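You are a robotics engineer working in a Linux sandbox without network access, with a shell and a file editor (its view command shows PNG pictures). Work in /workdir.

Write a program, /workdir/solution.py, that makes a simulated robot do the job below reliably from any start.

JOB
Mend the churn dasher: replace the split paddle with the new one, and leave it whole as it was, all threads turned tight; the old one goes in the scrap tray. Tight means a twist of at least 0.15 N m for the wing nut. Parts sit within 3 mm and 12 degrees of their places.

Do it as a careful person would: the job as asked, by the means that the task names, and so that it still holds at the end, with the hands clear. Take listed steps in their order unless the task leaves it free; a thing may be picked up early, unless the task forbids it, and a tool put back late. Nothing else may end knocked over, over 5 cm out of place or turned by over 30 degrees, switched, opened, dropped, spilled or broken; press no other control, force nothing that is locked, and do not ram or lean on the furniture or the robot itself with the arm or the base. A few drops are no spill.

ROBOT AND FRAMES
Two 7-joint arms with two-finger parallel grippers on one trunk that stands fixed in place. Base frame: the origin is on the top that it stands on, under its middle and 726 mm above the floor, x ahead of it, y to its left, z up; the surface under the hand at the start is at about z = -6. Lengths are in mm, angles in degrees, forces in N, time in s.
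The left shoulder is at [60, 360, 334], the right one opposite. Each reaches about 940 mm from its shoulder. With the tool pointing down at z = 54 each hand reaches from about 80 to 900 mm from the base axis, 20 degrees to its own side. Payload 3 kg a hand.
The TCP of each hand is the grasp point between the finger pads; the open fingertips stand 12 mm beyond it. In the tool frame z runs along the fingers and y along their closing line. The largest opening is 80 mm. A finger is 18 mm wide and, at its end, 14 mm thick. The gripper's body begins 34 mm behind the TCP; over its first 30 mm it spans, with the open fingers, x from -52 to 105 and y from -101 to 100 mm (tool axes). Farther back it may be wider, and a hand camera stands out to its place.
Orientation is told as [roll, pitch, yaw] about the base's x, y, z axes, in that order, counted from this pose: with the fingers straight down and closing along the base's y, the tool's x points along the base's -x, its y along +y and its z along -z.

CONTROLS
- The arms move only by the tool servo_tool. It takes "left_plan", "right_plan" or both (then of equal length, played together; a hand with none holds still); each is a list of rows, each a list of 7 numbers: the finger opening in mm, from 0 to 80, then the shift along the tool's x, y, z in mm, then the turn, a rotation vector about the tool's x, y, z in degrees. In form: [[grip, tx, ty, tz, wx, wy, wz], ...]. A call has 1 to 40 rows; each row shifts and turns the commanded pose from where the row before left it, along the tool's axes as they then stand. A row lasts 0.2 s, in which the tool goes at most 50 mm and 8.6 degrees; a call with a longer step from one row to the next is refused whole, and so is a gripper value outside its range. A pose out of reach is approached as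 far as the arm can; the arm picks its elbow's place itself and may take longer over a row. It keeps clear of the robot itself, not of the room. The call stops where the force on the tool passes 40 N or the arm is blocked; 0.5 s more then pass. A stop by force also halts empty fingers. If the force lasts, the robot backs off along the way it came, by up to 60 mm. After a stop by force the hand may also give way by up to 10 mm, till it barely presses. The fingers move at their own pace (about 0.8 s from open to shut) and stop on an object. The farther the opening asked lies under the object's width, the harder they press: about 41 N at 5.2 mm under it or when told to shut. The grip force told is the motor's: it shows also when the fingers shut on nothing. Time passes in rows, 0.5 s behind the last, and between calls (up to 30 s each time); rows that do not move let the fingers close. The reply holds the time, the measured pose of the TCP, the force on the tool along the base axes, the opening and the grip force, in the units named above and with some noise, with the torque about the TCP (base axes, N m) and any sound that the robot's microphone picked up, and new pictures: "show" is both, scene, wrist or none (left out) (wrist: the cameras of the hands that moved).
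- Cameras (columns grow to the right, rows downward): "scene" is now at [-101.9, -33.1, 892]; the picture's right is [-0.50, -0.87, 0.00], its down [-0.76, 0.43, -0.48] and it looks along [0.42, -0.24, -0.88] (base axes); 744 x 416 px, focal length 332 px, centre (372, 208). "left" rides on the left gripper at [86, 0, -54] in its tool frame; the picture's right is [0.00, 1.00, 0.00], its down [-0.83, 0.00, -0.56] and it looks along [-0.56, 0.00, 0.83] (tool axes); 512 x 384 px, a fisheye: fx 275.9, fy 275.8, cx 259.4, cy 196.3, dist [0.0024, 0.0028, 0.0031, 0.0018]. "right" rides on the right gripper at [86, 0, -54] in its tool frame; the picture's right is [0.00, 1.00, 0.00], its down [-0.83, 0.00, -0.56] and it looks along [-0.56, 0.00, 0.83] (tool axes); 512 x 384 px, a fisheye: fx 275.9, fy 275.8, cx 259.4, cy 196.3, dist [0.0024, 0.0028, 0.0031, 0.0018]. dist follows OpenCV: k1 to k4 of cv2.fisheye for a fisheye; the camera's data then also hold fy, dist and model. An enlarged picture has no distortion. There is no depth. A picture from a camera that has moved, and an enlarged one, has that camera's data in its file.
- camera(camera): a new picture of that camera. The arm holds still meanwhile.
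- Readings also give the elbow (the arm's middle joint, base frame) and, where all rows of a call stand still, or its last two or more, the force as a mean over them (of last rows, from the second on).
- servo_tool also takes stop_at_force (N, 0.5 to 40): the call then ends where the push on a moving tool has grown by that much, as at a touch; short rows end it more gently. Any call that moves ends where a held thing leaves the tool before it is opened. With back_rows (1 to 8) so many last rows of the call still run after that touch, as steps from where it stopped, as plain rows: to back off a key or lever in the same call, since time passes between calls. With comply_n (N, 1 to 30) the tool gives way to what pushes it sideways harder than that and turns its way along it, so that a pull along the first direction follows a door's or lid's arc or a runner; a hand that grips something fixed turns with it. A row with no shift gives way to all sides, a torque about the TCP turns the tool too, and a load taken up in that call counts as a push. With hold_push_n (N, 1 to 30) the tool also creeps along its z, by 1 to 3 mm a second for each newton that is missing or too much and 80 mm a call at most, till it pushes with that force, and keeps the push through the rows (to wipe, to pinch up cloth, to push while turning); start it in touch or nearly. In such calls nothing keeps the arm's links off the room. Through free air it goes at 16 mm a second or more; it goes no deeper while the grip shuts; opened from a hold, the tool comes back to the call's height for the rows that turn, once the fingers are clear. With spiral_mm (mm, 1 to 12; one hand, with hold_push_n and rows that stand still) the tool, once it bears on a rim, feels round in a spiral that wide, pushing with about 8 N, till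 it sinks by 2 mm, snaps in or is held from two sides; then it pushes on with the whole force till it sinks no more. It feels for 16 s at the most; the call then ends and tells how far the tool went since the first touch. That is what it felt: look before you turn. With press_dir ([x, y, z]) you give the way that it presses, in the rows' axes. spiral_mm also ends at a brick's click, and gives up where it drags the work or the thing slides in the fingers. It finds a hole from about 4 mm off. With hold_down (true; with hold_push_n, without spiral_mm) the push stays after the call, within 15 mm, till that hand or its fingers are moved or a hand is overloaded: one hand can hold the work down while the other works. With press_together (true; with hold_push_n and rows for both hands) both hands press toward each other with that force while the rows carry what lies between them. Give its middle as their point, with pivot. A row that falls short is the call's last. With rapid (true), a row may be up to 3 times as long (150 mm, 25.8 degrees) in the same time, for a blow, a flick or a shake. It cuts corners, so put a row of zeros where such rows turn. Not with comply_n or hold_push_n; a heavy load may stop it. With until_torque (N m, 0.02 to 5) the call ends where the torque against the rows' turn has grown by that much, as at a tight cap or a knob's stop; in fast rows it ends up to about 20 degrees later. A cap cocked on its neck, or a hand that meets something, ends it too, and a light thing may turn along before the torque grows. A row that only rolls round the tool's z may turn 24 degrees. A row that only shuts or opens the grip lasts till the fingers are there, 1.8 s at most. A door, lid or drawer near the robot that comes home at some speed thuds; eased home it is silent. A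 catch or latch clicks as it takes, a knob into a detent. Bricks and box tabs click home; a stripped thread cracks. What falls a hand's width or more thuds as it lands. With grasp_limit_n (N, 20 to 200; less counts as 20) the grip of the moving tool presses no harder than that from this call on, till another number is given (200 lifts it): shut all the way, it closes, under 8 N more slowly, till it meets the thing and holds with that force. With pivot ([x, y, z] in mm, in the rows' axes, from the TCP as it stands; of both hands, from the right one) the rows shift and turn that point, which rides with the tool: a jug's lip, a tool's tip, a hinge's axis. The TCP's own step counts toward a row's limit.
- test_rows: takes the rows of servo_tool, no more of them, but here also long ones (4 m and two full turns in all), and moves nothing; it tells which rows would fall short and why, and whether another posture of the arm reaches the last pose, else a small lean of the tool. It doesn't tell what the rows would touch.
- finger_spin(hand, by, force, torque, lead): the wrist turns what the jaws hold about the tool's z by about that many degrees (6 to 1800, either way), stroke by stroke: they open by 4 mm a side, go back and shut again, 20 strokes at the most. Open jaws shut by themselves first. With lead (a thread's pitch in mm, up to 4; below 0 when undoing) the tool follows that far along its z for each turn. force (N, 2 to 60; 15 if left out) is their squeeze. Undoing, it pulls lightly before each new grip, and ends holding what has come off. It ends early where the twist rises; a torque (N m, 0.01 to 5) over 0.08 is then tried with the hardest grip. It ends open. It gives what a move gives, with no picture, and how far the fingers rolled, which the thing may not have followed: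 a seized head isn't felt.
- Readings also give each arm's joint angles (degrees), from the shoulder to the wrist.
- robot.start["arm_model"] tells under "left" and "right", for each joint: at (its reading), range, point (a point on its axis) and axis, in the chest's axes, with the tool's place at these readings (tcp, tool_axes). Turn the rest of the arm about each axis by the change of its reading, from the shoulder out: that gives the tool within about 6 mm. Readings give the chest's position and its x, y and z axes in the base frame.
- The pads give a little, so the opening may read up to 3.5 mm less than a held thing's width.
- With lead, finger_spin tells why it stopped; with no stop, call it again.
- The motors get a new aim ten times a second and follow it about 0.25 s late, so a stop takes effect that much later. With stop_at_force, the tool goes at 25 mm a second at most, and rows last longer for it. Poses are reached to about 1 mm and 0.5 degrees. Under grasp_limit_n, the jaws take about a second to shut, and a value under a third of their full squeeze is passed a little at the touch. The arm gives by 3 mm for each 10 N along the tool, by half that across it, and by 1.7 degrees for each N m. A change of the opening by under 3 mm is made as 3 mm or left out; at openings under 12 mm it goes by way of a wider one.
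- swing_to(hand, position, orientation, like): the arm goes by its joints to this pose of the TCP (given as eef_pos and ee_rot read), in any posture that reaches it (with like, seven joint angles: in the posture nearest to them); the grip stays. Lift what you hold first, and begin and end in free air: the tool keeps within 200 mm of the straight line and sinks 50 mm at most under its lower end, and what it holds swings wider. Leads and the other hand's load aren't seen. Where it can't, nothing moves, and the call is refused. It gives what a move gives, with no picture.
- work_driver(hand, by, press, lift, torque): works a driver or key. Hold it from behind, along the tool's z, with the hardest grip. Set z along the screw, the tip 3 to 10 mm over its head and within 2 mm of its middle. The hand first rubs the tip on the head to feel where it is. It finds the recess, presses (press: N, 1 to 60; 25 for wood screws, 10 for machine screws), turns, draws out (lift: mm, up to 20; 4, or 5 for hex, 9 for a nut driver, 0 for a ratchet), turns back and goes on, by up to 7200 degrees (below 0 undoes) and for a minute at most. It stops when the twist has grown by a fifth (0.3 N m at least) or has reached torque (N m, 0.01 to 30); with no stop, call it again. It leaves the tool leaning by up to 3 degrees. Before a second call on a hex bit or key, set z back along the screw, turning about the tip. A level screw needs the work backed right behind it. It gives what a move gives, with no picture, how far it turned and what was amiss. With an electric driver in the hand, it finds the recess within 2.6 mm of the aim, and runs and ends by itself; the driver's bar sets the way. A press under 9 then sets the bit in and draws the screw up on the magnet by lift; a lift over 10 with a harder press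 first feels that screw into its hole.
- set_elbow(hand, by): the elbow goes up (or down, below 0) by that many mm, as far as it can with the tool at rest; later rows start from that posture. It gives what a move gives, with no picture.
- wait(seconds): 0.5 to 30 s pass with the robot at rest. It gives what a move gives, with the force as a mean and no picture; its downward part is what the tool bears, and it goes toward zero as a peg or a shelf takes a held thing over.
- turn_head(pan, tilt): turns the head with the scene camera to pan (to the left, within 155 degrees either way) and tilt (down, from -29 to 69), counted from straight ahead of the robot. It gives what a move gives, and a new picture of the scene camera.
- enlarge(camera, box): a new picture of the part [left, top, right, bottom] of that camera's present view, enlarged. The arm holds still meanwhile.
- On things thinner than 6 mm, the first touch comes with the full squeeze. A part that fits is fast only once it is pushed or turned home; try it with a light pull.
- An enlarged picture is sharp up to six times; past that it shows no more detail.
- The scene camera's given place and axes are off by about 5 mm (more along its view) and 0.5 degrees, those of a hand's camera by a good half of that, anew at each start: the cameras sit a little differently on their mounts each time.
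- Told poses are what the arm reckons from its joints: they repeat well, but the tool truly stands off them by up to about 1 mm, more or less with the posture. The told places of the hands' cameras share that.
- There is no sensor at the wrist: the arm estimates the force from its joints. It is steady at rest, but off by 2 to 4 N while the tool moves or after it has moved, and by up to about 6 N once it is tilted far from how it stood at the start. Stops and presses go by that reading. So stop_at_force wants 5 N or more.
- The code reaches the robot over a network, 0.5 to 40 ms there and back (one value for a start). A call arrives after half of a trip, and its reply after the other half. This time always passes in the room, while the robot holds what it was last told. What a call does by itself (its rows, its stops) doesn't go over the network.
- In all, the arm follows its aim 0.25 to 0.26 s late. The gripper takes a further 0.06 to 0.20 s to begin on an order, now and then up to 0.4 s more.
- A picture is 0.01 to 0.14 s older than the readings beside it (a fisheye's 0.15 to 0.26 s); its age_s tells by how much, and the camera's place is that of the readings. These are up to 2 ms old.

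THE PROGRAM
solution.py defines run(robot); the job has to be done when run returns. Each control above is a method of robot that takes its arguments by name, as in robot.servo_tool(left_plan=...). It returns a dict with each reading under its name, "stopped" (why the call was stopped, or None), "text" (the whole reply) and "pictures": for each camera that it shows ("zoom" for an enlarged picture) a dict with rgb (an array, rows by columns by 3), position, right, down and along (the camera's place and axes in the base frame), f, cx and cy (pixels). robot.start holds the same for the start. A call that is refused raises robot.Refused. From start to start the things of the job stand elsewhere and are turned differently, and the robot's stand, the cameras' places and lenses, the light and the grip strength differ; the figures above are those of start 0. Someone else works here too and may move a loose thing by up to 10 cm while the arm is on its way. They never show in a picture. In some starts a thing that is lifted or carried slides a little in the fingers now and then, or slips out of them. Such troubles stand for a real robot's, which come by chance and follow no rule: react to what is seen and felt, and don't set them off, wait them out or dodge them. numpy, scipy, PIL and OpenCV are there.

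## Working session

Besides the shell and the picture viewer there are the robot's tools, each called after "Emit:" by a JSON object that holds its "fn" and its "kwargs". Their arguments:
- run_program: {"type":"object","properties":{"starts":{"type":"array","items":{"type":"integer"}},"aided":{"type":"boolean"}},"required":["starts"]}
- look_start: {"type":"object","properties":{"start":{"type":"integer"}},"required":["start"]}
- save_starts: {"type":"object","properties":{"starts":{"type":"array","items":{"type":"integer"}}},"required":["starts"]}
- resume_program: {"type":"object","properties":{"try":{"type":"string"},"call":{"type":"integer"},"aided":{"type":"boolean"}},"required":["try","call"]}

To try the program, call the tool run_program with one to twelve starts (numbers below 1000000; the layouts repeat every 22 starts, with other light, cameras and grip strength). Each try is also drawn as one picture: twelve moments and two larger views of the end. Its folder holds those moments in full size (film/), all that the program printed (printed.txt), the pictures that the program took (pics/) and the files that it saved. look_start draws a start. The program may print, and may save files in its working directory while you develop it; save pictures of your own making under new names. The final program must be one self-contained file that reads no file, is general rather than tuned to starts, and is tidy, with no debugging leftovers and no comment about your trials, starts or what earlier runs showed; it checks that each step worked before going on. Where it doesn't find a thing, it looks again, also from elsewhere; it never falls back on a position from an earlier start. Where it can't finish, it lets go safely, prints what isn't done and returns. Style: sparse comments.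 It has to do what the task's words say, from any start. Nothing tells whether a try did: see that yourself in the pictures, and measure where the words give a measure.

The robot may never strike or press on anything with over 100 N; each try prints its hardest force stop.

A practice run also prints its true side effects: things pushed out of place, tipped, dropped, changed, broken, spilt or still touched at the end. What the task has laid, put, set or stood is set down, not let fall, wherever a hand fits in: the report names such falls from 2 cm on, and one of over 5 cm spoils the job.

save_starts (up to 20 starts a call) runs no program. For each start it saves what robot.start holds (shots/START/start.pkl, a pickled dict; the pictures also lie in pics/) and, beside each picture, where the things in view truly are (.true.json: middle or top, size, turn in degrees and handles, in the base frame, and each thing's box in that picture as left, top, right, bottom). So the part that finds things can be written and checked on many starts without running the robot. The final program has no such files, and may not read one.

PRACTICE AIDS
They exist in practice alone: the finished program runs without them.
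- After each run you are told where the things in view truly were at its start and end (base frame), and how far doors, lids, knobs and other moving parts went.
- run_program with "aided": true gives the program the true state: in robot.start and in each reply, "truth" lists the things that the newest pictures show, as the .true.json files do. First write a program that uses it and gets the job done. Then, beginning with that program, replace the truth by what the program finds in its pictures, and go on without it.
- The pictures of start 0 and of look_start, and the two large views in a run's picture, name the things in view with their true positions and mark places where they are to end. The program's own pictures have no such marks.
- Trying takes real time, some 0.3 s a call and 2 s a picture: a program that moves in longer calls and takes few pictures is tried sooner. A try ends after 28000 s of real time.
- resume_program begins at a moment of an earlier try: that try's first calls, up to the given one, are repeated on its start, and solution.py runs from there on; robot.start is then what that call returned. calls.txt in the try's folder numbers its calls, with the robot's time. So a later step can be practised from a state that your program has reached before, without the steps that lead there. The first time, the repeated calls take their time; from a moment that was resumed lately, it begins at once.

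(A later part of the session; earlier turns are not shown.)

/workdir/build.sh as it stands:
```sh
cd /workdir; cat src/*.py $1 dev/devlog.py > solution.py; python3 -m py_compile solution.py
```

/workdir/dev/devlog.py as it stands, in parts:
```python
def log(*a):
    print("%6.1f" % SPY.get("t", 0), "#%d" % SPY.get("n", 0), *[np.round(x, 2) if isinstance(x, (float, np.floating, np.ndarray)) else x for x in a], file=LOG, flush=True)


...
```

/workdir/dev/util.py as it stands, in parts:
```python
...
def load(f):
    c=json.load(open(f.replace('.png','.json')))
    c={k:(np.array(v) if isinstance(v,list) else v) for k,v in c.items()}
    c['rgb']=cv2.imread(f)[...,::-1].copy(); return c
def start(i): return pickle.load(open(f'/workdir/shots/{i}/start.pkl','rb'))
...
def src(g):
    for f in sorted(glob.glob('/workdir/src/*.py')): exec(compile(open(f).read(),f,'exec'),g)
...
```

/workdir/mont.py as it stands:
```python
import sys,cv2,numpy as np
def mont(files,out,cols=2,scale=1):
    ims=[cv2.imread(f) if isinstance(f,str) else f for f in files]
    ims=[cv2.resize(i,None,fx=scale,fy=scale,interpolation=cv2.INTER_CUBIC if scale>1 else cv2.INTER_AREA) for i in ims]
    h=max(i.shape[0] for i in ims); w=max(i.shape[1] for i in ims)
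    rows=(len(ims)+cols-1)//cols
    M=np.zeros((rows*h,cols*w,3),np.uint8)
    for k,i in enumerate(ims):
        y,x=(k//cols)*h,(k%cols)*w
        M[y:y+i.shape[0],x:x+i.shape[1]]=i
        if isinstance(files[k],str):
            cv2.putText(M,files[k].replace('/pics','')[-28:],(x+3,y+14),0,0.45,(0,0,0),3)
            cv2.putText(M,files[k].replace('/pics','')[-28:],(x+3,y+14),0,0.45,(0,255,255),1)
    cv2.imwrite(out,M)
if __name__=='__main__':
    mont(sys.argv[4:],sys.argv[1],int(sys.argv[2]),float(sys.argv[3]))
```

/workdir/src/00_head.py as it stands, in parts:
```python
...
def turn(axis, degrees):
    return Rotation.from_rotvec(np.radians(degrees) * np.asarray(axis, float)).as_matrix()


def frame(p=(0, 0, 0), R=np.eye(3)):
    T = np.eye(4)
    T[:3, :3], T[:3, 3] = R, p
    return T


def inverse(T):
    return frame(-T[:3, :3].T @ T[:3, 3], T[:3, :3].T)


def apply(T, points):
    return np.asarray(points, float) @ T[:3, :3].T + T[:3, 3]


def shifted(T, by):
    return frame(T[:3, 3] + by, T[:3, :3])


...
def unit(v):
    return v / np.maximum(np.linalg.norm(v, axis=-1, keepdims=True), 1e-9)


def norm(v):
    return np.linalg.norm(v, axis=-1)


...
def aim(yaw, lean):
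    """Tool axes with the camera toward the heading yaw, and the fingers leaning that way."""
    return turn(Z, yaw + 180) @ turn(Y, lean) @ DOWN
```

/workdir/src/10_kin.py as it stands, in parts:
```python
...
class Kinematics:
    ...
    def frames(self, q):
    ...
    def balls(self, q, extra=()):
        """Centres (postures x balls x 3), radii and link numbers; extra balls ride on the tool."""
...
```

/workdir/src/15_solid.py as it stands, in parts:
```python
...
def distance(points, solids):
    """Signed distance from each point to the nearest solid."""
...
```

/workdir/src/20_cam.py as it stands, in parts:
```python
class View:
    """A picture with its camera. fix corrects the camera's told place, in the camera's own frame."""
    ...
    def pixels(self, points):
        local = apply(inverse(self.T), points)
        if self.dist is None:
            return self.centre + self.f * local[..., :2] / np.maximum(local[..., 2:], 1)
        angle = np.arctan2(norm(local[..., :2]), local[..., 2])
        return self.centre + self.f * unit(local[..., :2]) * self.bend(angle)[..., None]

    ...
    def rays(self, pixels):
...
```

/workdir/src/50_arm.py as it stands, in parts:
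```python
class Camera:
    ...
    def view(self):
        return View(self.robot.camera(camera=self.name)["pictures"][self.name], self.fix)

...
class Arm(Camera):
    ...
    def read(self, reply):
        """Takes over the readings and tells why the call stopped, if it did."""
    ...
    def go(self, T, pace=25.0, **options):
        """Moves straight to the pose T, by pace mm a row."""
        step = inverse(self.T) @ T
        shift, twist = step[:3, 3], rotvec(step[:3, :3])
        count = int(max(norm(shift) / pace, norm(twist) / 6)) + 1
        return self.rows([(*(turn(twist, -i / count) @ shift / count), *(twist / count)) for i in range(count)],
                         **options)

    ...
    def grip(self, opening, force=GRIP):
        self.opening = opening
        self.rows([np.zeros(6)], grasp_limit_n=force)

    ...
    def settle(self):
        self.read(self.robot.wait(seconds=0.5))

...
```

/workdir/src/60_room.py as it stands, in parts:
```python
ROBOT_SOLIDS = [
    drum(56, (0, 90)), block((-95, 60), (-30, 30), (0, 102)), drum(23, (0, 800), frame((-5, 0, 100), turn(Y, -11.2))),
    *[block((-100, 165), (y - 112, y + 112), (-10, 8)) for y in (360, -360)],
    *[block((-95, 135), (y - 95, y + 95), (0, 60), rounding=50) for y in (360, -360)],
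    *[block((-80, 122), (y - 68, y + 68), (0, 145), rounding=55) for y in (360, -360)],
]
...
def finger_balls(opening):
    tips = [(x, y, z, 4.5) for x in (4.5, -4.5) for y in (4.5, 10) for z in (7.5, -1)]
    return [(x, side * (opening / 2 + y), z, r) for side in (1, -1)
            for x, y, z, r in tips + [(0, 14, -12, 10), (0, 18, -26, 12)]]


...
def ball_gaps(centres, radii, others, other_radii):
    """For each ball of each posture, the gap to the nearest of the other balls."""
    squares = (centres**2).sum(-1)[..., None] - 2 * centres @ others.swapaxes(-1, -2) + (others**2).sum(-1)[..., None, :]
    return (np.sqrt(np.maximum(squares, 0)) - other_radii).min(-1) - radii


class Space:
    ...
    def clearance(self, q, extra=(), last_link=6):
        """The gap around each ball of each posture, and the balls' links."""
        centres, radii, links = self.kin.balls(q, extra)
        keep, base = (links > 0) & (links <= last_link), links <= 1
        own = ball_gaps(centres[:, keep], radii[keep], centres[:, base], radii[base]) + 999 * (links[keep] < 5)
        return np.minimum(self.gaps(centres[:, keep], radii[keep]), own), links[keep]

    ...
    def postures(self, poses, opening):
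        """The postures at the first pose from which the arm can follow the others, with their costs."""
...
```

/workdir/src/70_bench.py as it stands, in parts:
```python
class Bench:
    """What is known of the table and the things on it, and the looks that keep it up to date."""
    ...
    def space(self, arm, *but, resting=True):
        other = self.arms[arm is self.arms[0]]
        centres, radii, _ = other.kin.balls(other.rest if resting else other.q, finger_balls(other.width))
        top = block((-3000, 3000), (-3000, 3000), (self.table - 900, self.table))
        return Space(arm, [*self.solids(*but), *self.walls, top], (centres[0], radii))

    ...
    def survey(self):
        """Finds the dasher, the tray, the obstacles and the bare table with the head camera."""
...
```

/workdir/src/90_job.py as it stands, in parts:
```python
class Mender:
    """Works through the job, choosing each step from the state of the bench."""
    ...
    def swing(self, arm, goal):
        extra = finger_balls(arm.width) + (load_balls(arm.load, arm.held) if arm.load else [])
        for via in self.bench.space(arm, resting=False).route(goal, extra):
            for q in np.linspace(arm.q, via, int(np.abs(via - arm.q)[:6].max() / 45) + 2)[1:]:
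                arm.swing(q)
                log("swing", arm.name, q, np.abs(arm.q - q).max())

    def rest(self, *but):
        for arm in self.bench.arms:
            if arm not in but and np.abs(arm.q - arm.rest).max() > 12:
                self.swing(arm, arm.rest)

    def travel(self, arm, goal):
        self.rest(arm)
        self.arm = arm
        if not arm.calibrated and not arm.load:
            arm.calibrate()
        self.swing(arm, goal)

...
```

```bash
cd /workdir; grep -v "swing\|truth" runs/021_start0/log.txt | cut -c1-170
```

```text
  17.1 #7 survey 0.28 0.9 0.89 0.42 0.72 0.82
  20.2 #9 dasher [149.55 -90.64   0.  ] 0.74
  24.6 #11 spot new paddle scene [ 312.72 -259.78   -4.48] [0. 0. 1.] 0.84
  31.1 #14 calibrate left 0.89 [-1.16  0.15  0.57]
  36.2 #18 shaft 0.74 [-3.18 -2.08 -6.82] -40.31
  37.5 #20 shaft 0.74 [ 0.03 -0.15 -0.06] -40.29
  41.6 #24 shaft 0.71 [0.47 0.07 0.61] -40.28
  41.6 #24 nut 0.78 [  0.18   0.03 173.67] -41.14
  44.7 #26 at nut [-0.07 -0.09  0.1 ]
  46.6 #27 gripped 15.3 [-1.7  1.4  0.9]
  48.5 #28 undo 0.17 [-0.27 -0.34 -0.03]
  49.4 #29 pull 0.0 [-0.6 -2.5 -7.9]
  53.4 #32 at nut [ 0.03 -0.29 -0.22]
  55.3 #33 gripped 15.3 [-1.   1.3  0.9]
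  57.4 #34 undo 0.59 [-0.19 -0.1  -0.13]
  58.4 #35 pull 0.0 [-1.2 -1.4 -4.9]
  64.6 #41 at nut [-0.47  0.31  0.08]
  66.5 #42 gripped 15.3 [-1.5  0.3  1.2]
  68.6 #43 undo 1.09 [-0.25 -0.14 -0.17]
  69.6 #44 pull 0.0 [ 1.7 -4.5 -7.2]
  75.0 #49 at nut [-0.07 -0.19 -0.12]
  76.9 #50 gripped 15.3 [-1.3  1.6 -0.3]
  79.0 #51 undo 1.59 [-0.16 -0.38 -0.07]
  79.9 #52 pull 0.0 [-0.5 -2.4 -9. ]
  86.2 #58 at nut [ 0.23  0.41 -0.12]
  88.1 #59 gripped 15.3 [-0.4  1.8  0.3]
  90.2 #60 undo 2.09 [-0.31 -0.22 -0.21]
  91.1 #61 pull 0.1 [-1.1 -5.8 -7.9]
  97.7 #67 at nut [ 0.23 -0.59 -0.62]
  99.6 #68 gripped 15.3 [-1.7  1.2  0.6]
 101.7 #69 undo 2.59 [-0.15 -0.47 -0.16]
 102.7 #70 pull 0.0 [-1.  -5.6 -8.1]
 108.8 #76 at nut [ 0.93 -0.19 -0.32]
 110.5 #77 gripped 15.3 [-2.4  0.6  0.3]
 112.6 #78 undo 3.09 [-0.18 -0.3  -0.13]
 113.5 #79 pull 0.1 [-0.4 -6.5 -8.3]
 119.7 #85 at nut [0.53 0.71 0.48]
 121.6 #86 gripped 15.3 [-2.   0.6  0.2]
 123.9 #87 undo 3.59 [-0.34  0.   -0.15]
 124.8 #88 pull 0.0 [-0.7 -4.1 -5.5]
 130.2 #93 at nut [0.03 0.41 0.18]
 132.2 #94 gripped 15.3 [-5.4  1.7  0.8]
 134.3 #95 undo 4.09 [-0.25 -0.19 -0.06]
 135.2 #96 pull 0.0 [-1.4 -5.5 -7.1]
 139.9 #100 at nut [0.33 0.11 0.28]
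 142.2 #101 gripped 15.3 [-2.5  1.1  0.8]
 144.3 #102 undo 4.59 [-0.26  0.12 -0.14]
 145.3 #103 pull 0.0 [ 0.3 -1.9 -7.8]
 149.2 #106 at nut [ 0.33 -0.09 -0.32]
 151.9 #107 gripped 15.3 [-1.2 -0.1  0.7]
 154.0 #108 undo 5.09 [-0.38 -0.04 -0.05]
 155.0 #109 pull 0.1 [-0.6 -1.1 -7.4]
 161.8 #115 at nut [0.43 0.31 0.38]
 163.8 #116 gripped 15.3 [-1.4  1.   0.7]
 165.9 #117 undo 5.59 [-0.07 -0.21 -0.12]
 166.8 #118 pull 0.0 [ 0.2  3.1 -3.3]
 173.4 #124 at nut [0.03 0.51 0.18]
 175.3 #125 gripped 15.3 [-3.9  0.5  0.6]
 177.4 #126 undo 6.09 [-0.32 -0.04 -0.12]
 178.3 #127 pull 1.9 [-2.5 -1.3 -1.2]
 181.4 #129 plan wing nut 4.24 left [ 0.  0. 14.] -1.0 [209.85  34.77  -6.27]
 190.3 #135 held wing nut 0.72 [ 0.55  0.37 -0.63] [-0.04 -0.12  3.17]
 195.7 #137 put wing nut True [-0.04 -0.36 -0.56] [-0.6  0.1  0.4]
 200.3 #139 plan brass collar 7.96 left [ 0.  0. 15.] -0.71 [128.85  88.77  -6.27]
 210.0 #146 shaft 0.79 [-0.55 -0.53 -0.51] -40.12
 212.1 #149 shaft 0.72 [ 0.39 -0.17  0.09] -40.08
 216.0 #152 at part [0.18 0.2  0.49]
 218.3 #153 gripped 23.1 [-1.7  2.6  4.8]
 224.3 #158 held brass collar 0.79 [-0.36 -0.45  0.7 ] [-0.23  0.12 -7.01]
 229.4 #160 put brass collar True [ 0.38  0.4  -0.12] [-1.8  0.1  2.4]
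 234.0 #162 plan upper paddle 8.15 left [ 0.  0. 27.] -0.77 [ 398.85 -289.23   -6.69]
 240.9 #168 shaft 0.71 [0.19 0.06 0.04] -40.23
 242.9 #171 shaft 0.71 [0.13 0.26 0.19] -40.3
 248.2 #174 at part [-0.03 -0.01 -0.24]
 250.4 #175 gripped 20.1 [-1.3  0.9  1.4]
 258.1 #180 held upper paddle 0.92 [ 0.17  1.69 -0.24] [ 2.44 -0.14  0.1 ]
 263.2 #182 put upper paddle True [-0.58  0.02 -0.26] [-0.1  2.3  2.6]
 267.6 #184 plan spacer 7.81 left [ 0.  0. 15.] -0.71 [ 209.85 -262.23   -6.46]
 273.6 #189 shaft 0.64 [-0.02  0.32  4.01] -40.26
 275.6 #192 shaft 0.67 [-0.93  0.03  3.46] -40.27
 281.4 #195 at part [-0.38  0.53  0.1 ]
 283.1 #196 gripped 22.8 [-1.8  1.5  1.6]
 290.7 #202 held spacer 0.72 [ 1.34 -0.61 -7.04] [0.02 0.61 1.14]
 313.1 #206 put spacer False [-11.8   32.08 106.44] [-1.3  0.9  1.5]
 313.8 #207 SETBACK the spacer found no footing
 313.8 #207 plan spacer 7.1 left [-1.9   0.3  22.52] -0.71 [290.85  61.77   1.  ]
 323.5 #213 held spacer 0.71 [-0.07  0.21  0.02] [ 0.07 -0.41 -0.04]
 329.4 #215 put spacer False [-0.03 -0.7  -6.82] [-1.   1.5  0.1]
 333.2 #216 SETBACK the spacer found no footing
 333.2 #216 plan spacer 6.93 left [-1.67  0.11 22.51] -0.71 [290.85 115.77   1.  ]
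 333.2 #216 plan spacer 6.93 left [-1.67  0.11 22.51] -0.71 [290.85 115.77   1.  ]
 333.2 #216 cpu 35.96
```

View /workdir/runs/021_start0/film.png

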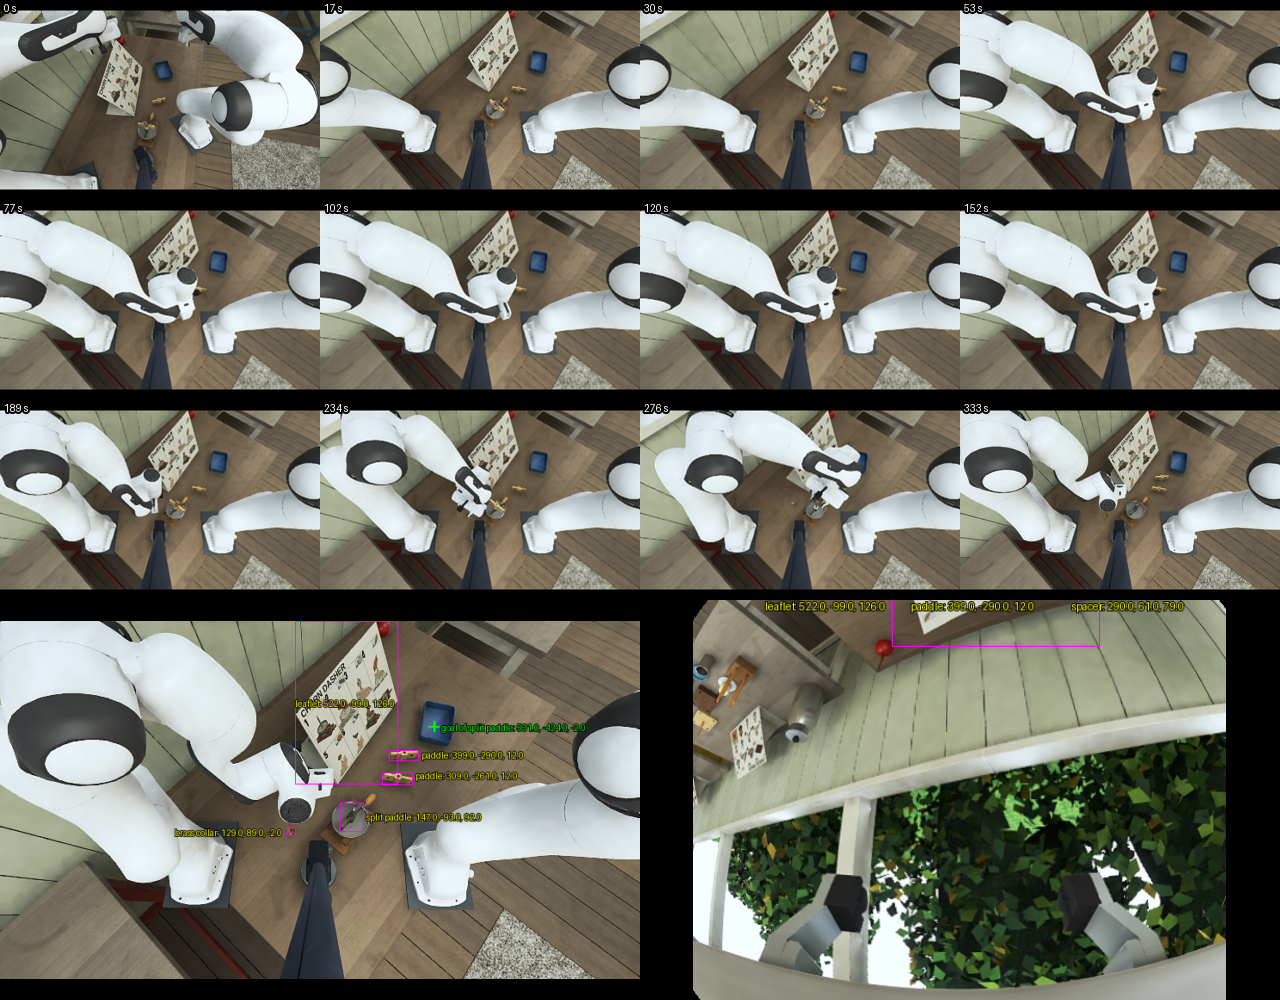

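```bash
cd /workdir; grep -v "truth" runs/021_start0/log.txt | grep "swing\|REFUSED\|STOP" | cut -c1-170; sed -n 198,210p runs/021_start0/calls.txt | cut -c1-400; ls runs/021_start0 runs/021_start0/pics
```

```text
  33.2 #15 swing left [ 45.56 -12.46   2.15  92.24   0.57  82.76 -54.5 ] 2.46
  35.2 #16 swing left [  67.32  -10.43    4.29  135.28    0.95   55.12 -109.  ] 2.82
  39.9 #21 swing left [ 42.42  -4.28  37.03 143.54   4.02  39.95 -84.  ] 1.48
 184.7 #130 swing left [ 44.57 -16.04  38.09 153.7  -19.54  60.24  18.74] 0.31
 186.0 #131 swing left [ 49.85 -27.38  36.08 163.7  -43.88  80.88  32.38] 0.45
 187.6 #132 swing left [ 55.29 -11.43  20.07 163.4  -22.61  46.49   6.5 ] 1.43
 189.3 #133 swing left [ 61.18   4.63   3.74 163.1   -1.42  12.27 -19.  ] 1.38
 203.1 #140 swing left [ 55.21  -1.63   5.92 159.92  -5.14  47.82 -19.3 ] 1.11
 204.7 #141 swing left [ 54.01  -7.86   3.53 156.63  -8.28  83.64 -16.39] 2.67
 206.2 #142 swing left [ 52.82 -14.09   1.15 153.35 -11.43 119.45 -13.49] 1.45
 208.1 #143 swing left [ 63.7   18.82   3.98 112.11  17.88  90.46  21.  ] 1.22
 222.2 #155 swing left [ 52.58  -1.98  11.95 148.92  17.9   76.12  12.91] 7.95
 223.3 #156 swing left [ 53.52  12.46  11.64 149.69  17.52  61.06  11.  ] 1.02
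 236.2 #163 swing left [ 48.76 -11.97  13.34 149.45  21.51  84.49  17.39] 0.17
 237.6 #164 swing left [ 43.53 -13.76  23.49 151.97  48.76  63.7   39.25] 0.53
 239.0 #165 swing left [ 38.47 -15.71  33.57 154.64  76.11  42.91  61.  ] 0.3
 255.5 #177 swing left [ 49.37  17.08  20.68 123.2   77.38  24.54  72.  ] 1.37
 257.1 #178 swing left [60.34 44.46  6.56 96.51 80.47  9.37 81.  ] 1.34
 270.0 #185 swing left [ 61.16  31.9    6.78 104.11  49.14  47.99  49.85] 0.26
 271.7 #186 swing left [ 63.72  18.9    3.96 112.02  17.88  90.47  21.  ] 0.36
 288.6 #198 swing left [66.5  40.91  3.89 84.62 19.42 95.01 24.6 ] 1.31
 288.6 #199 REFUSED swing_to it found no way there; nothing moved
 289.7 #200 swing left [ 68.99  64.12   0.99  55.33  19.83 100.81  26.  ] 18.77
 317.6 #208 swing left [ 64.15  26.92   5.65 103.36 -23.35  72.21  10.81] 0.55
 319.3 #209 swing left [ 62.5    3.54   5.9  132.63 -64.51  48.51  -4.19] 0.9
 321.1 #210 swing left [  60.85  -19.84    6.15  161.89 -105.66   24.82  -19.18] 0.65
 322.5 #211 swing left [ 63.73   5.46  -1.85 157.67 -97.03  39.65 -24.  ] 7.05
198 288.6 s swing_to
199 289.7 s servo_tool
200 290.7 s wait
201 290.7 s enlarge
202 291.5 s servo_tool
203 300.1 s servo_tool
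204 308.6 s servo_tool
205 313.1 s servo_tool
206 313.8 s servo_tool
207 317.6 s swing_to
208 319.3 s swing_to
209 321.1 s swing_to
210 322.5 s swing_to
runs/021_start0:
calls.txt
film
film.png
log.txt
pics
printed.txt
solution.py

runs/021_start0/pics:
000_left.json
000_left.png
000_right.json
000_right.png
000_scene.json
000_scene.png
006_scene.json
006_scene.png
007_scene.json
007_scene.png
008_scene.json
008_scene.png
009_scene.json
009_scene.png
010_zoom.json
010_zoom.png
011_scene.json
011_scene.png
012_zoom.json
012_zoom.png
016_zoom.json
016_zoom.png
021_zoom.json
021_zoom.png
023_zoom.json
023_zoom.png
028_zoom.json
028_zoom.png
160_zoom.json
160_zoom.png
172_zoom.json
172_zoom.png
176_zoom.json
176_zoom.png
186_zoom.json
186_zoom.png
197_zoom.json
197_zoom.png
200_zoom.json
200_zoom.png
210_zoom.json
210_zoom.png
220_zoom.json
220_zoom.png
224_zoom.json
224_zoom.png
235_zoom.json
235_zoom.png
247_zoom.json
247_zoom.png
```

```bash
cd /workdir/dev; cat > t14.py <<'EOF'
from util import *
src(globals())
class R: pass
r=R(); r.start=start(0); b=Bench(r)
for a in b.arms: a.q=a.rest.copy()
L,Rr=b.arms
b.table=-6
sp=b.space(L)
for q in ([66.5,40.91,3.89,84.62,19.42,95.01,24.6],[68.99,64.12,0.99,55.33,19.83,100.81,26.]):
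    q=np.array(q); F=L.kin.frames(q)
    print([f[0,:3,3].round() for f in F], F[-1][0,:3,:3].T.round(2))
    g,l=sp.clearance(q[None]); print([int(g[0][l==k].min()) for k in range(1,7)])
    c,rad,l=L.kin.balls(q)
    for k in range(2,7):
        print(k,[int((distance(c[0][l==k],[s])-rad[l==k]).min()) for s in ROBOT_SOLIDS])
EOF
python3 t14.py; cd ..; python3 mont.py v/a.png 2 1 runs/021_start0/pics/235_zoom.png runs/021_start0/pics/224_zoom.png; ls runs/021_start0/film
```

```text
[array([ 60., 360., 334.]), array([ 60., 360., 334.]), array([143., 170., 573.]), array([162., 111., 519.]), array([ 283., -229.,  364.]), array([ 283., -229.,  364.]), array([ 186., -201.,  162.])] [[-0.53  0.46  0.71]
 [ 0.64  0.77 -0.02]
 [-0.56  0.45 -0.7 ]]
[127, 209, 133, 182, 131, 40]
2 [394, 386, 209, 429, 572, 379, 548, 299, 508]
3 [384, 371, 133, 475, 517, 434, 488, 368, 437]
4 [359, 344, 220, 506, 321, 491, 301, 451, 255]
5 [358, 345, 327, 556, 263, 559, 233, 550, 182]
6 [249, 237, 236, 439, 166, 457, 121, 471, 56]
[array([ 60., 360., 334.]), array([ 60., 360., 334.]), array([162.,  94., 472.]), array([174.,  60., 398.]), array([ 304., -291.,  281.]), array([ 304., -291.,  281.]), array([ 210., -262.,   79.])] [[-0.54  0.46  0.71]
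 [ 0.65  0.76 -0.  ]
 [-0.54  0.46 -0.71]]
[127, 174, 104, 169, 134, 40]
2 [285, 270, 174, 366, 446, 320, 428, 249, 398]
3 [261, 247, 104, 379, 400, 347, 375, 300, 329]
4 [304, 288, 224, 465, 257, 454, 239, 430, 204]
5 [359, 347, 370, 570, 202, 583, 183, 589, 151]
6 [257, 250, 284, 476, 87, 506, 51, 535, 40]
00_0s.png
01_17s.png
02_30s.png
03_53s.png
04_77s.png
05_102s.png
06_120s.png
07_152s.png
08_189s.png
09_234s.png
10_276s.png
11_333s.png
```

View /workdir/v/a.png

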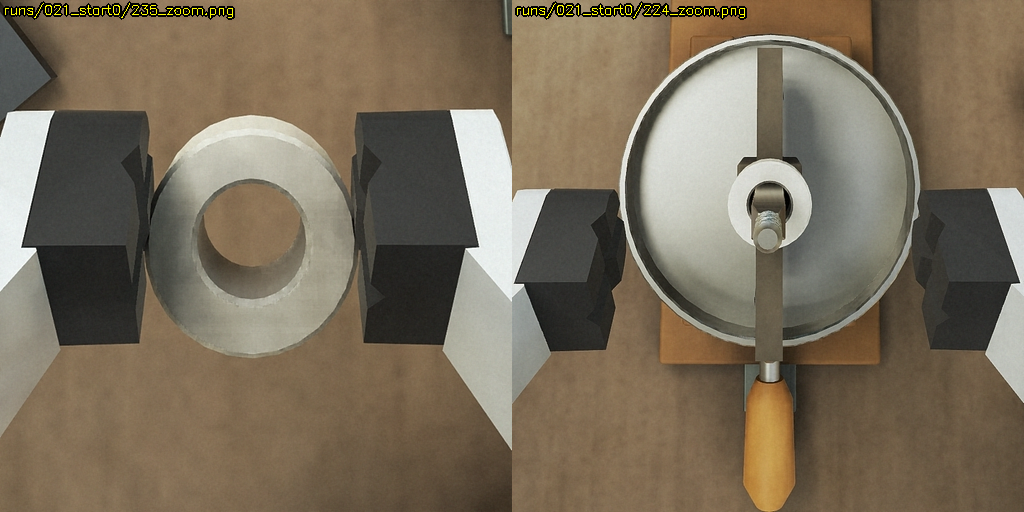

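```bash
cd /workdir; cat > dev/e11.py <<'EOF'
def run(robot):
    m=Mender(robot); b=m.bench
    for arm in b.arms:
        arm.swing((arm.q + arm.rest) / 2); arm.swing(arm.rest)
    b.survey(); b.table=-6
    L,R=b.arms
    sp=b.space(L)
    def gaps(q):
        c,rad,l=L.kin.balls(q,finger_balls(L.width)); oc,orad,ol=R.kin.balls(R.q)
        out={}
        for name,s in (('mast',ROBOT_SOLIDS[:3]),('lbase',ROBOT_SOLIDS[3::2]),('rbase',ROBOT_SOLIDS[4::2])):
            g=distance(c[0],s)-rad; out[name]=(int(g.min()),int(l[g.argmin()]),c[0][g.argmin()].round().tolist())
        g=ball_gaps(c,rad,oc[0],orad)[0]; out['rarm']=(int(g.min()),int(l[g.argmin()]))
        return out
    for p,yaw,lean,d in (((330,-300,200),0,0,(-200,0,0)),((330,-300,200),90,0,(-200,0,0)),((380,-420,90),0,0,(-250,0,0)),((380,-420,90),90,0,(-250,0,0)),((420,-300,150),-50,45,(-250,0,0)),((300,-150,400),0,0,(-200,-200,0))):
        T=frame(p,aim(yaw,lean)); qs,cs=sp.postures([T,shifted(T,np.array(d)/4)],80)
        if not len(qs): log('none',p,yaw); continue
        try: m.travel(L,qs[(cs+np.abs(qs-L.q).sum(1)/300).argmin()])
        except Exception as e: log('exc',e); continue
        step=[float(v) for v in (L.opening,*(L.T[:3,:3].T@d/20),0,0,0)]
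        log(robot.test_rows(left_plan=[step]*20)['text'][:400])
        r=robot.servo_tool(left_plan=[step]*20,stop_at_force=10); L.read(r)
        log([x for x in r['text'].splitlines() if 'row' in x], r['stopped'])
        log(p,yaw,lean,L.T[:3,3],gaps(L.q))
        L.go(T)
EOF
sh build.sh dev/e11.py
```

```text
(no output)
```

Emit:
{"fn": "run_program", "kwargs": {"starts": [0], "aided": true}}

```text
start 0: the program ran to its end; ended at 84 s after 33 calls; force stops 0; side effects: none; picture: runs/022_start0/film.png
truly, at the start (base frame, mm): paddle middle [309.0, -261.0, 12.0], turned -102.0 degrees; spacer middle [147.0, -93.0, 116.0], turned -40.0 degrees; paddle middle [147.0, -93.0, 141.0], turned 50.0 degrees; brass collar middle [147.0, -93.0, 163.0], turned -40.0 degrees; wing nut middle [147.0, -93.0, 177.0], turned -40.0 degrees; split paddle middle [147.0, -93.0, 92.0], turned -40.0 degrees; dash scrap top [531.0, -424.0, -2.0], turned -14.0 degrees; leaflet middle [522.0, -99.0, 126.0], turned -34.0 degrees; scrap tray middle [531.0, -424.0, 11.0], turned -14.0 degrees
truly, at the end (base frame, mm): paddle middle [309.0, -261.0, 12.0], turned -102.0 degrees; paddle middle [147.0, -93.0, 141.0], turned 50.0 degrees; brass collar middle [147.0, -93.0, 163.0], turned -40.0 degrees; wing nut middle [147.0, -93.0, 177.0], turned -40.0 degrees; split paddle middle [147.0, -93.0, 92.0], turned -40.0 degrees; dash scrap top [531.0, -424.0, -2.0], turned -14.0 degrees; leaflet middle [522.0, -99.0, 126.0], turned -34.0 degrees
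```

```bash
cd /workdir; grep -v "swing left\|truth" $(ls -d runs/* | tail -1)/log.txt | cut -c1-420
```

```text
  17.2 #7 survey 0.27 0.9 0.89 0.48 0.72 0.82
  20.5 #9 dasher [149.55 -90.63   0.  ] 0.74
  25.1 #11 spot new paddle scene [ 312.65 -259.74   -4.38] [0. 0. 1.] 0.85
  31.4 #14 calibrate left 0.89 [-1.48  0.22  0.69]
  37.0 #17 left hand would fall short: row 15, 16, 17, 18, 19, 20 (row 15: the arm would meet the other arm; short by 10.0 mm and 0.0 degrees; no clear posture reaches the last pose from here)
  43.8 #18 ['left hand out of reach, approached as far as the arm can: row 15 (row 15: the arm would meet the other arm; short by 10.0 mm and 0.0 degrees)'] None
  43.8 #18 (330, -300, 200) 0 0 [ 190.2 -299.6  200. ] {'mast': (166, 3, [106.0, 138.0, 577.0]), 'lbase': (-52, 0, [60.0, 360.0, 154.0]), 'rbase': (75, 6, [185.0, -335.0, 193.0]), 'rarm': (30, 6)}
  48.3 #21 left hand would fall short: row 13, 14, 15, 16, 17, 18, 19, 20 (row 13: the arm would meet the other arm; short by 8.0 mm and 0.0 degrees; no clear posture reaches the last pose from here)
  53.9 #22 ['left hand out of reach, approached as far as the arm can: row 13 (row 13: the arm would meet the other arm; short by 8.0 mm and 0.0 degrees)'] None
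  53.9 #22 (330, -300, 200) 90 0 [ 208.  -299.9  200.6] {'mast': (157, 3, [99.0, 133.0, 574.0]), 'lbase': (-52, 0, [60.0, 360.0, 154.0]), 'rbase': (72, 6, [174.0, -304.0, 193.0]), 'rarm': (3, 6)}
  55.4 #23 none (380, -420, 90) 0
  55.4 #23 none (380, -420, 90) 90
  58.9 #26 left hand would fall short: row 16, 17, 18, 19, 20 (row 16: the arm would meet the other arm; short by 9.0 mm and 0.0 degrees; no clear posture reaches the last pose from here)
  67.2 #27 ['left hand out of reach, approached as far as the arm can: row 16 (row 16: the arm would meet the other arm; short by 9.0 mm and 0.0 degrees)'] None
  67.2 #27 (420, -300, 150) -50 45 [ 229.7 -300.6  151.5] {'mast': (162, 5, [120.0, -170.0, 323.0]), 'lbase': (-52, 0, [60.0, 360.0, 154.0]), 'rbase': (27, 6, [143.0, -327.0, 188.0]), 'rarm': (2, 6)}
  72.7 #31 left hand would fall short: row 16, 17, 18, 19, 20 (row 16: the arm would meet the other arm; short by 11.0 mm and 0.0 degrees; no clear posture reaches the last pose from here)
  81.9 #32 ['left hand out of reach, approached as far as the arm can: row 16 (row 16: the arm would meet the other arm; short by 11.0 mm and 0.0 degrees)'] None
  81.9 #32 (300, -150, 400) 0 0 [ 148.6 -301.3  399.8] {'mast': (224, 0, [18.0, 298.0, 334.0]), 'lbase': (-52, 0, [60.0, 360.0, 154.0]), 'rbase': (243, 6, [145.0, -336.0, 392.0]), 'rarm': (1, 5)}
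  84.2 #33 cpu 11.16
```

```bash
cd /workdir; cat > dev/e12.py <<'EOF'
def run(robot):
    m=Mender(robot); b=m.bench
    for arm in b.arms:
        arm.swing((arm.q + arm.rest) / 2); arm.swing(arm.rest)
    b.survey(); b.table=-6
    L,R=b.arms
    log(L.kin.low,L.kin.high,R.q,R.rest)
    m.travel(L,np.array([66.5,40.91,3.89,84.62,19.42,95.01,24.6]))
    d=np.array([24,-61,-130.])
    step=[float(v) for v in (L.opening,*(L.T[:3,:3].T@d/20),0,0,0)]
    log(robot.test_rows(left_plan=[step]*20)['text'][:400])
    r=robot.servo_tool(left_plan=[step]*20,stop_at_force=10,show='scene'); L.read(r)
    log(r['text'])
EOF
sh build.sh dev/e12.py
```

```text
(no output)
```

Emit:
{"fn": "run_program", "kwargs": {"starts": [0], "aided": true}}

```text
start 0: the program ran to its end; ended at 37 s after 18 calls; force stops 0; side effects: none; picture: runs/023_start0/film.png
truly, at the start (base frame, mm): paddle middle [309.0, -261.0, 12.0], turned -102.0 degrees; spacer middle [147.0, -93.0, 116.0], turned -40.0 degrees; paddle middle [147.0, -93.0, 141.0], turned 50.0 degrees; brass collar middle [147.0, -93.0, 163.0], turned -40.0 degrees; wing nut middle [147.0, -93.0, 177.0], turned -40.0 degrees; split paddle middle [147.0, -93.0, 92.0], turned -40.0 degrees; dash scrap top [531.0, -424.0, -2.0], turned -14.0 degrees; leaflet middle [522.0, -99.0, 126.0], turned -34.0 degrees; scrap tray middle [531.0, -424.0, 11.0], turned -14.0 degrees
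truly, at the end (base frame, mm): paddle middle [309.0, -261.0, 12.0], turned -102.0 degrees; paddle middle [147.0, -93.0, 141.0], turned 50.0 degrees; brass collar middle [147.0, -93.0, 163.0], turned -40.0 degrees; wing nut middle [147.0, -93.0, 177.0], turned -40.0 degrees; split paddle middle [147.0, -93.0, 92.0], turned -40.0 degrees; dash scrap top [531.0, -424.0, -2.0], turned -14.0 degrees; leaflet middle [522.0, -99.0, 126.0], turned -34.0 degrees; scrap tray middle [531.0, -424.0, 11.0], turned -14.0 degrees
```

```bash
cd /workdir; grep -v "swing left\|truth" $(ls -d runs/* | tail -1)/log.txt | cut -c1-420
```

```text
  16.7 #7 survey 0.27 0.89 0.89 0.41 0.71 0.82
  19.9 #9 dasher [149.55 -90.69   0.  ] 0.74
  24.4 #11 spot new paddle scene [ 313.22 -259.95   -5.55] [0. 0. 1.] 0.86
  24.4 #11 [-164.  -99. -164.    6. -164.  -33. -209.] [164.  99. 164. 174. 164. 179. 119.] [ 22.4 -14.7   0.8  49.6   0.7 110.2  -0.4] [ 24. -15.   0.  50.   0. 110.   0.]
  30.0 #14 calibrate left 0.89 [-1.1  -0.04  0.39]
  33.8 #17 left hand would fall short: row 8, 9, 10, 11, 12, 13, 14, 15, 16, 17, 18, 19, 20 (row 8: the arm would meet the robot's body; short by 7.0 mm and 0.0 degrees; another posture of the arm reaches the last pose)
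  37.2 #18 t: 37.2
left_eef_pos: [194.7, -221.4, 119.0]
left_ee_rot: [-1.2, 45.8, -40.5]
left_force: [-1.0, 1.3, 1.5]
left_moment: [-0.17, -0.04, 0.0]
left_grip_width: 49.8
left_grasp_force: 0.1
left_joint angles: [65.1, 49.3, 6.0, 76.8, 17.7, 94.4, 25.5]
left_elbow: [176.1, 91.1, 478.0]
left hand out of reach, approached as far as the arm can: row 8 (row 8: the arm would meet the robot's body; short by 7.0 mm and 0.0 degrees)
right_eef_pos: [372.2, -221.5, 903.1]
right_ee_rot: [0.0, -34.9, 24.1]
right_force: [-0.7, 2.8, 3.5]
right_moment: [-0.11, 0.21, -0.21]
right_grip_width: 80.1
right_grasp_force: 0.1
right_joint angles: [22.3, -14.8, 0.8, 49.7, 0.8, 110.2, -0.5]
right_elbow: [59.0, -359.0, 661.0]
left joints allow a turn about the tool's z of: [270.0, -100.0]
chest position: [0.2, -0.1, 334.1]
chest axes: [[1.0, 0.0, 0.0], [0.0, 1.0, 0.0], [0.0, 0.0, 1.0]]
head pan, tilt: [0.0, 68.7]
  37.2 #18 cpu 11.01
```

```bash
cd /workdir; cat > dev/e13.py <<'EOF'
def run(robot):
    m=Mender(robot); b=m.bench
    for arm in b.arms:
        arm.swing((arm.q + arm.rest) / 2); arm.swing(arm.rest)
    b.survey(); b.table=-6
    L,R=b.arms
    for arm,eye,at in ((L,(60,230,230),(0,0,80)),(L,(330,250,520),(0,0,450)),(R,(330,-250,520),(0,0,450)),(R,(300,-40,300),(0,0,80)),(L,(-60,250,600),(-30,0,500))):
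        sp=b.space(arm); best=(np.inf,None)
        a=unit(np.subtract(at,eye)*1.0)
        for roll in range(0,360,30):
            r=turn(a,roll)@unit(np.cross(a,Z)); C=frame(eye,np.array([r,np.cross(a,r),a]).T)
            qs,cs=sp.postures([C@inverse(arm.mount)],80)
            if len(qs):
                cs=cs+np.abs(qs-arm.q).sum(1)/300
                if cs.min()<best[0]: best=cs.min(),qs[cs.argmin()]
        if best[1] is None: log('none',eye); continue
        try: m.travel(arm,best[1])
        except Exception as e: log('exc',e); continue
        arm.grip(80); arm.settle(); arm.view()
EOF
sh build.sh dev/e13.py
```

```text
(no output)
```

Emit:
{"fn": "run_program", "kwargs": {"starts": [14], "aided": true}}

```text
start 14: the program ran to its end; ended at 76 s after 51 calls; force stops 0; side effects: none; picture: runs/024_start14/film.png
truly, at the start (base frame, mm): paddle middle [243.0, 283.0, 17.0], turned -131.0 degrees; spacer middle [390.0, 406.0, 122.0], turned -132.0 degrees; paddle middle [390.0, 406.0, 147.0], turned -42.0 degrees; brass collar middle [390.0, 406.0, 169.0], turned -132.0 degrees; wing nut middle [390.0, 406.0, 183.0], turned -132.0 degrees; split paddle middle [390.0, 406.0, 97.0], turned -132.0 degrees; dash scrap top [116.0, 102.0, 3.0], turned -133.0 degrees; leaflet middle [465.0, 112.0, 132.0], turned -129.0 degrees
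truly, at the end (base frame, mm): paddle middle [243.0, 283.0, 17.0], turned -131.0 degrees; spacer middle [390.0, 406.0, 122.0], turned -132.0 degrees; paddle middle [390.0, 406.0, 147.0], turned -42.0 degrees; brass collar middle [390.0, 406.0, 169.0], turned -132.0 degrees; wing nut middle [390.0, 406.0, 183.0], turned -132.0 degrees; split paddle middle [390.0, 406.0, 97.0], turned -132.0 degrees; dash scrap top [116.0, 102.0, 3.0], turned -133.0 degrees
```

```bash
cd /workdir; d=$(ls -d runs/* | tail -1); grep -v "swing \|truth" $d/log.txt | cut -c1-420; python3 mont.py v/a.png 3 1 $(ls $d/pics/*_left.png $d/pics/*_right.png | grep -v 000_)
```

```text
  14.8 #7 survey 0.88 0.48 0.9 0.93 0.45 0.85
  17.8 #9 dasher [211.62 264.44   0.  ] 0.23
  17.8 #10 dasher [388.72 410.02   0.  ] 0.8
  25.3 #12 spot new paddle scene [241.34 287.58   0.06] [0. 0. 1.] 0.86
  32.7 #16 calibrate left 0.92 [ 1.57  0.79 -1.67]
  32.7 #17 REFUSED swing_to it found no way there; nothing moved
  51.1 #31 none (330, -250, 520)
  57.6 #36 calibrate right 0.86 [1.08 1.5  1.26]
  76.0 #51 cpu 13.97
```

View /workdir/v/a.png

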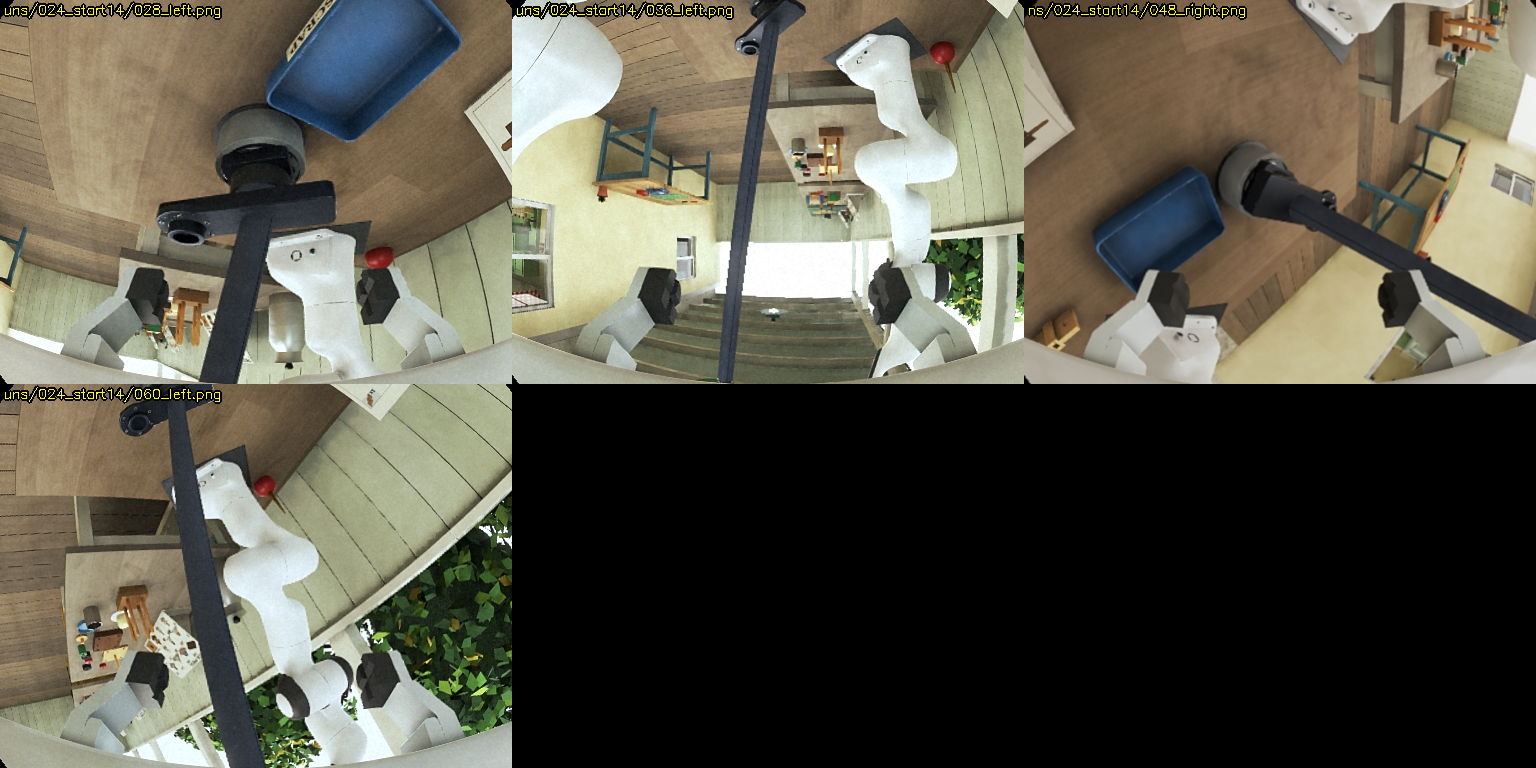

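```bash
cd /workdir/dev; grep -A3 -B1 REFUSED ../runs/024_start14/log.txt | cut -c1-150; cat > t15.py <<'EOF'
from util import *
src(globals())
ims=[]
for f,box in (('028_left',(140,80,360,300)),('048_right',(170,110,350,290))):
    v=View(load(f'../runs/024_start14/pics/{f}.png')); k=700/(box[2]-box[0])
    im=cv2.resize(np.uint8(255*(v.rgb[box[1]:box[3],box[0]:box[2],::-1]/255)**.6),(700,700),interpolation=cv2.INTER_CUBIC)
    def poly(P,c):
        cv2.polylines(im,[np.int32((v.pixels(P)+.5-box[:2])*k)],False,c,1)
    a=np.linspace(0,6.3,60)
    for r,z in ((47,0),(47,45),(28,55),(28,88)): poly(np.c_[r*np.cos(a),r*np.sin(a),z+0*a],(0,255,0))
    for z in (88,102): poly(np.array([(-95,-30,z),(60,-30,z),(60,30,z),(-95,30,z),(-95,-30,z)]),(0,0,255))
    poly(apply(frame((-5, 0, 100), turn(Y, -11.2)),np.outer(np.linspace(0,300,20),Z)),(255,255,0))
    ims.append(im)
cv2.imwrite('../v/a.png',np.hstack(ims))
EOF
python3 t15.py
```

```text
  32.7 #16 calibrate left 0.92 [ 1.57  0.79 -1.67]
  32.7 #17 REFUSED swing_to it found no way there; nothing moved
  35.9 #18 swing left [ 48.02 -22.17  -3.53  79.41  44.51  69.91 -46.32] 1.68
  37.7 #19 swing left [ 73.53 -29.54  -7.87 109.13  88.31  29.43 -92.44] 1.73
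  39.4 #20 swing left [  99.05  -36.91  -12.2   138.84  132.12  -11.06 -138.55] 10.05
```

View /workdir/v/a.png

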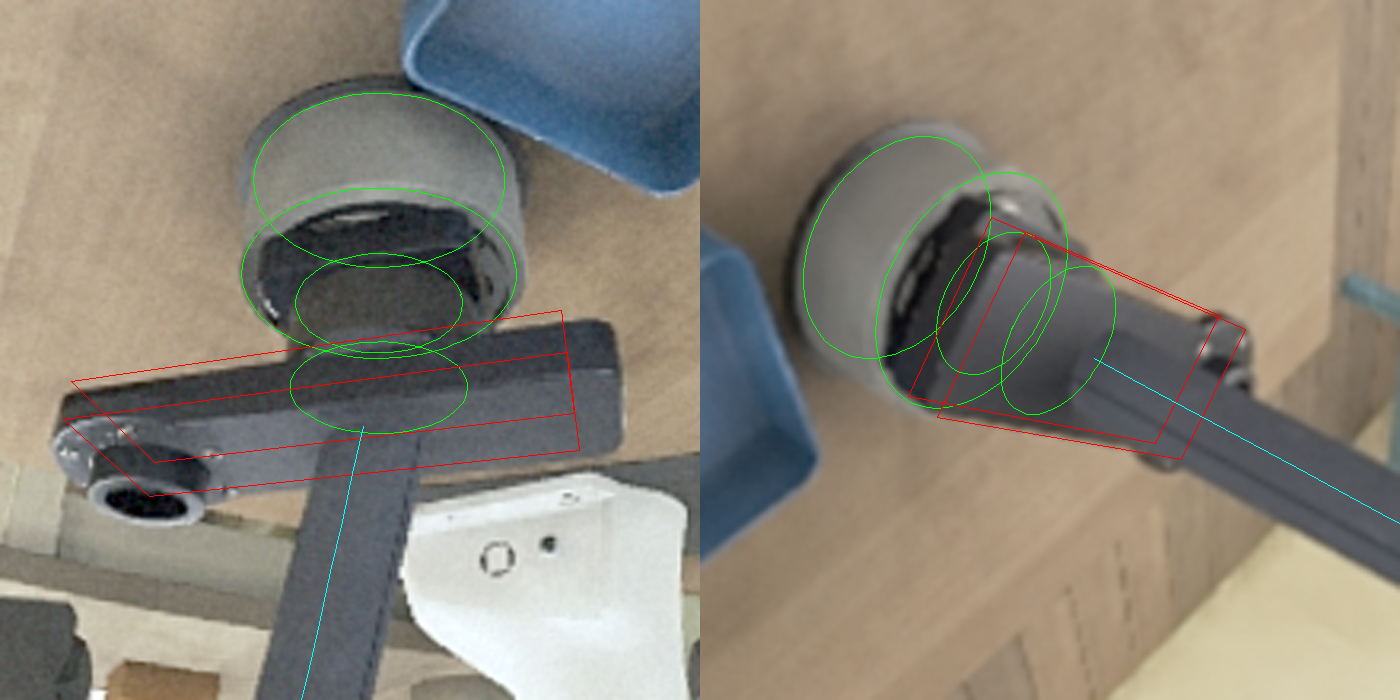

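```bash
cd /workdir/dev; for f in ../runs/024_start14/pics/*_scene.json; do python3 -c "
import json,sys;c=json.load(open('$f'));print(c['position'],c['along'])"; done
cat > t16.py <<'EOF'
from util import *
src(globals())
A=View(load('../runs/024_start14/pics/028_left.png'));B=View(load('../runs/024_start14/pics/048_right.png'))
def tri(a,b):
    a=np.array(a)/700*220+(140,80)-.5; b=(np.array(b)-(700,0))/700*180+(170,110)-.5
    ra,rb=A.rays(a),B.rays(b); t=np.linalg.lstsq(np.c_[ra,-rb],B.eye-A.eye,rcond=None)[0]
    return (A.eye+t[0]*ra).round(),(B.eye+t[1]*rb).round()
print(tri((618,372),(930,398)),tri((620,445),(1000,255)),tri((610,322),(905,385)),tri((420,435),(1075,375)))
EOF
python3 t16.py
```

```text
[-128.1, 53.2, 887.6] [0.2159, 0.3606, -0.9074]
[-160.0, 57.3, 883.9] [-0.0004, 0.3639, -0.9314]
[-160.0, -57.2, 883.8] [0.0, -0.3622, -0.9321]
[-102.8, -0.1, 883.8] [0.3623, -0.0006, -0.932]
[-102.8, -0.1, 883.8] [0.3623, -0.0006, -0.932]
[-102.8, -0.1, 883.8] [0.3623, -0.0006, -0.932]
(array([ 73.,  23., 106.]), array([ 73.,  23., 107.])) (array([ 73., -21., 106.]), array([ 72., -22., 107.])) (array([73., 27., 92.]), array([70., 25., 94.])) (array([ 14.,   5., 108.]), array([ 14.,   5., 108.]))
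```

```bash
cd /workdir; cat > dev/e14.py <<'EOF'
def run(robot):
    import pickle,re
    m=Mender(robot); b=m.bench
    for arm in b.arms:
        arm.swing((arm.q + arm.rest) / 2); arm.swing(arm.rest)
    b.survey(); b.table=-6
    L,R=b.arms
    rng=np.random.default_rng(1); data=[]
    for q in ([66.5,35,3.89,84.62,19.42,95.01,24.6],[50,0,0,120,0,60,0],[50,0,0,120,0,60,-90],[60,20,-30,110,30,60,0]):
        m.travel(L,np.array(q,float))
        for k in range(22):
            goal=np.array([rng.uniform(-60,120),rng.uniform(-250,60),rng.uniform(20,600)]) if k%2 else np.array([rng.uniform(-60,0),rng.uniform(-60,60),rng.uniform(20,400)])
            d=(goal-L.T[:3,3]); n=40; d=d if norm(d)>300 else unit(d)*300
            step=[float(v) for v in (L.opening,*(L.T[:3,:3].T@d/n),0,0,0)]
            t=robot.test_rows(left_plan=[step]*n)['text']
            data.append((L.q,L.T,d,t))
    pickle.dump((data,R.q),open('probe.pkl','wb'))
EOF
sh build.sh dev/e14.py
```

```text
(no output)
```

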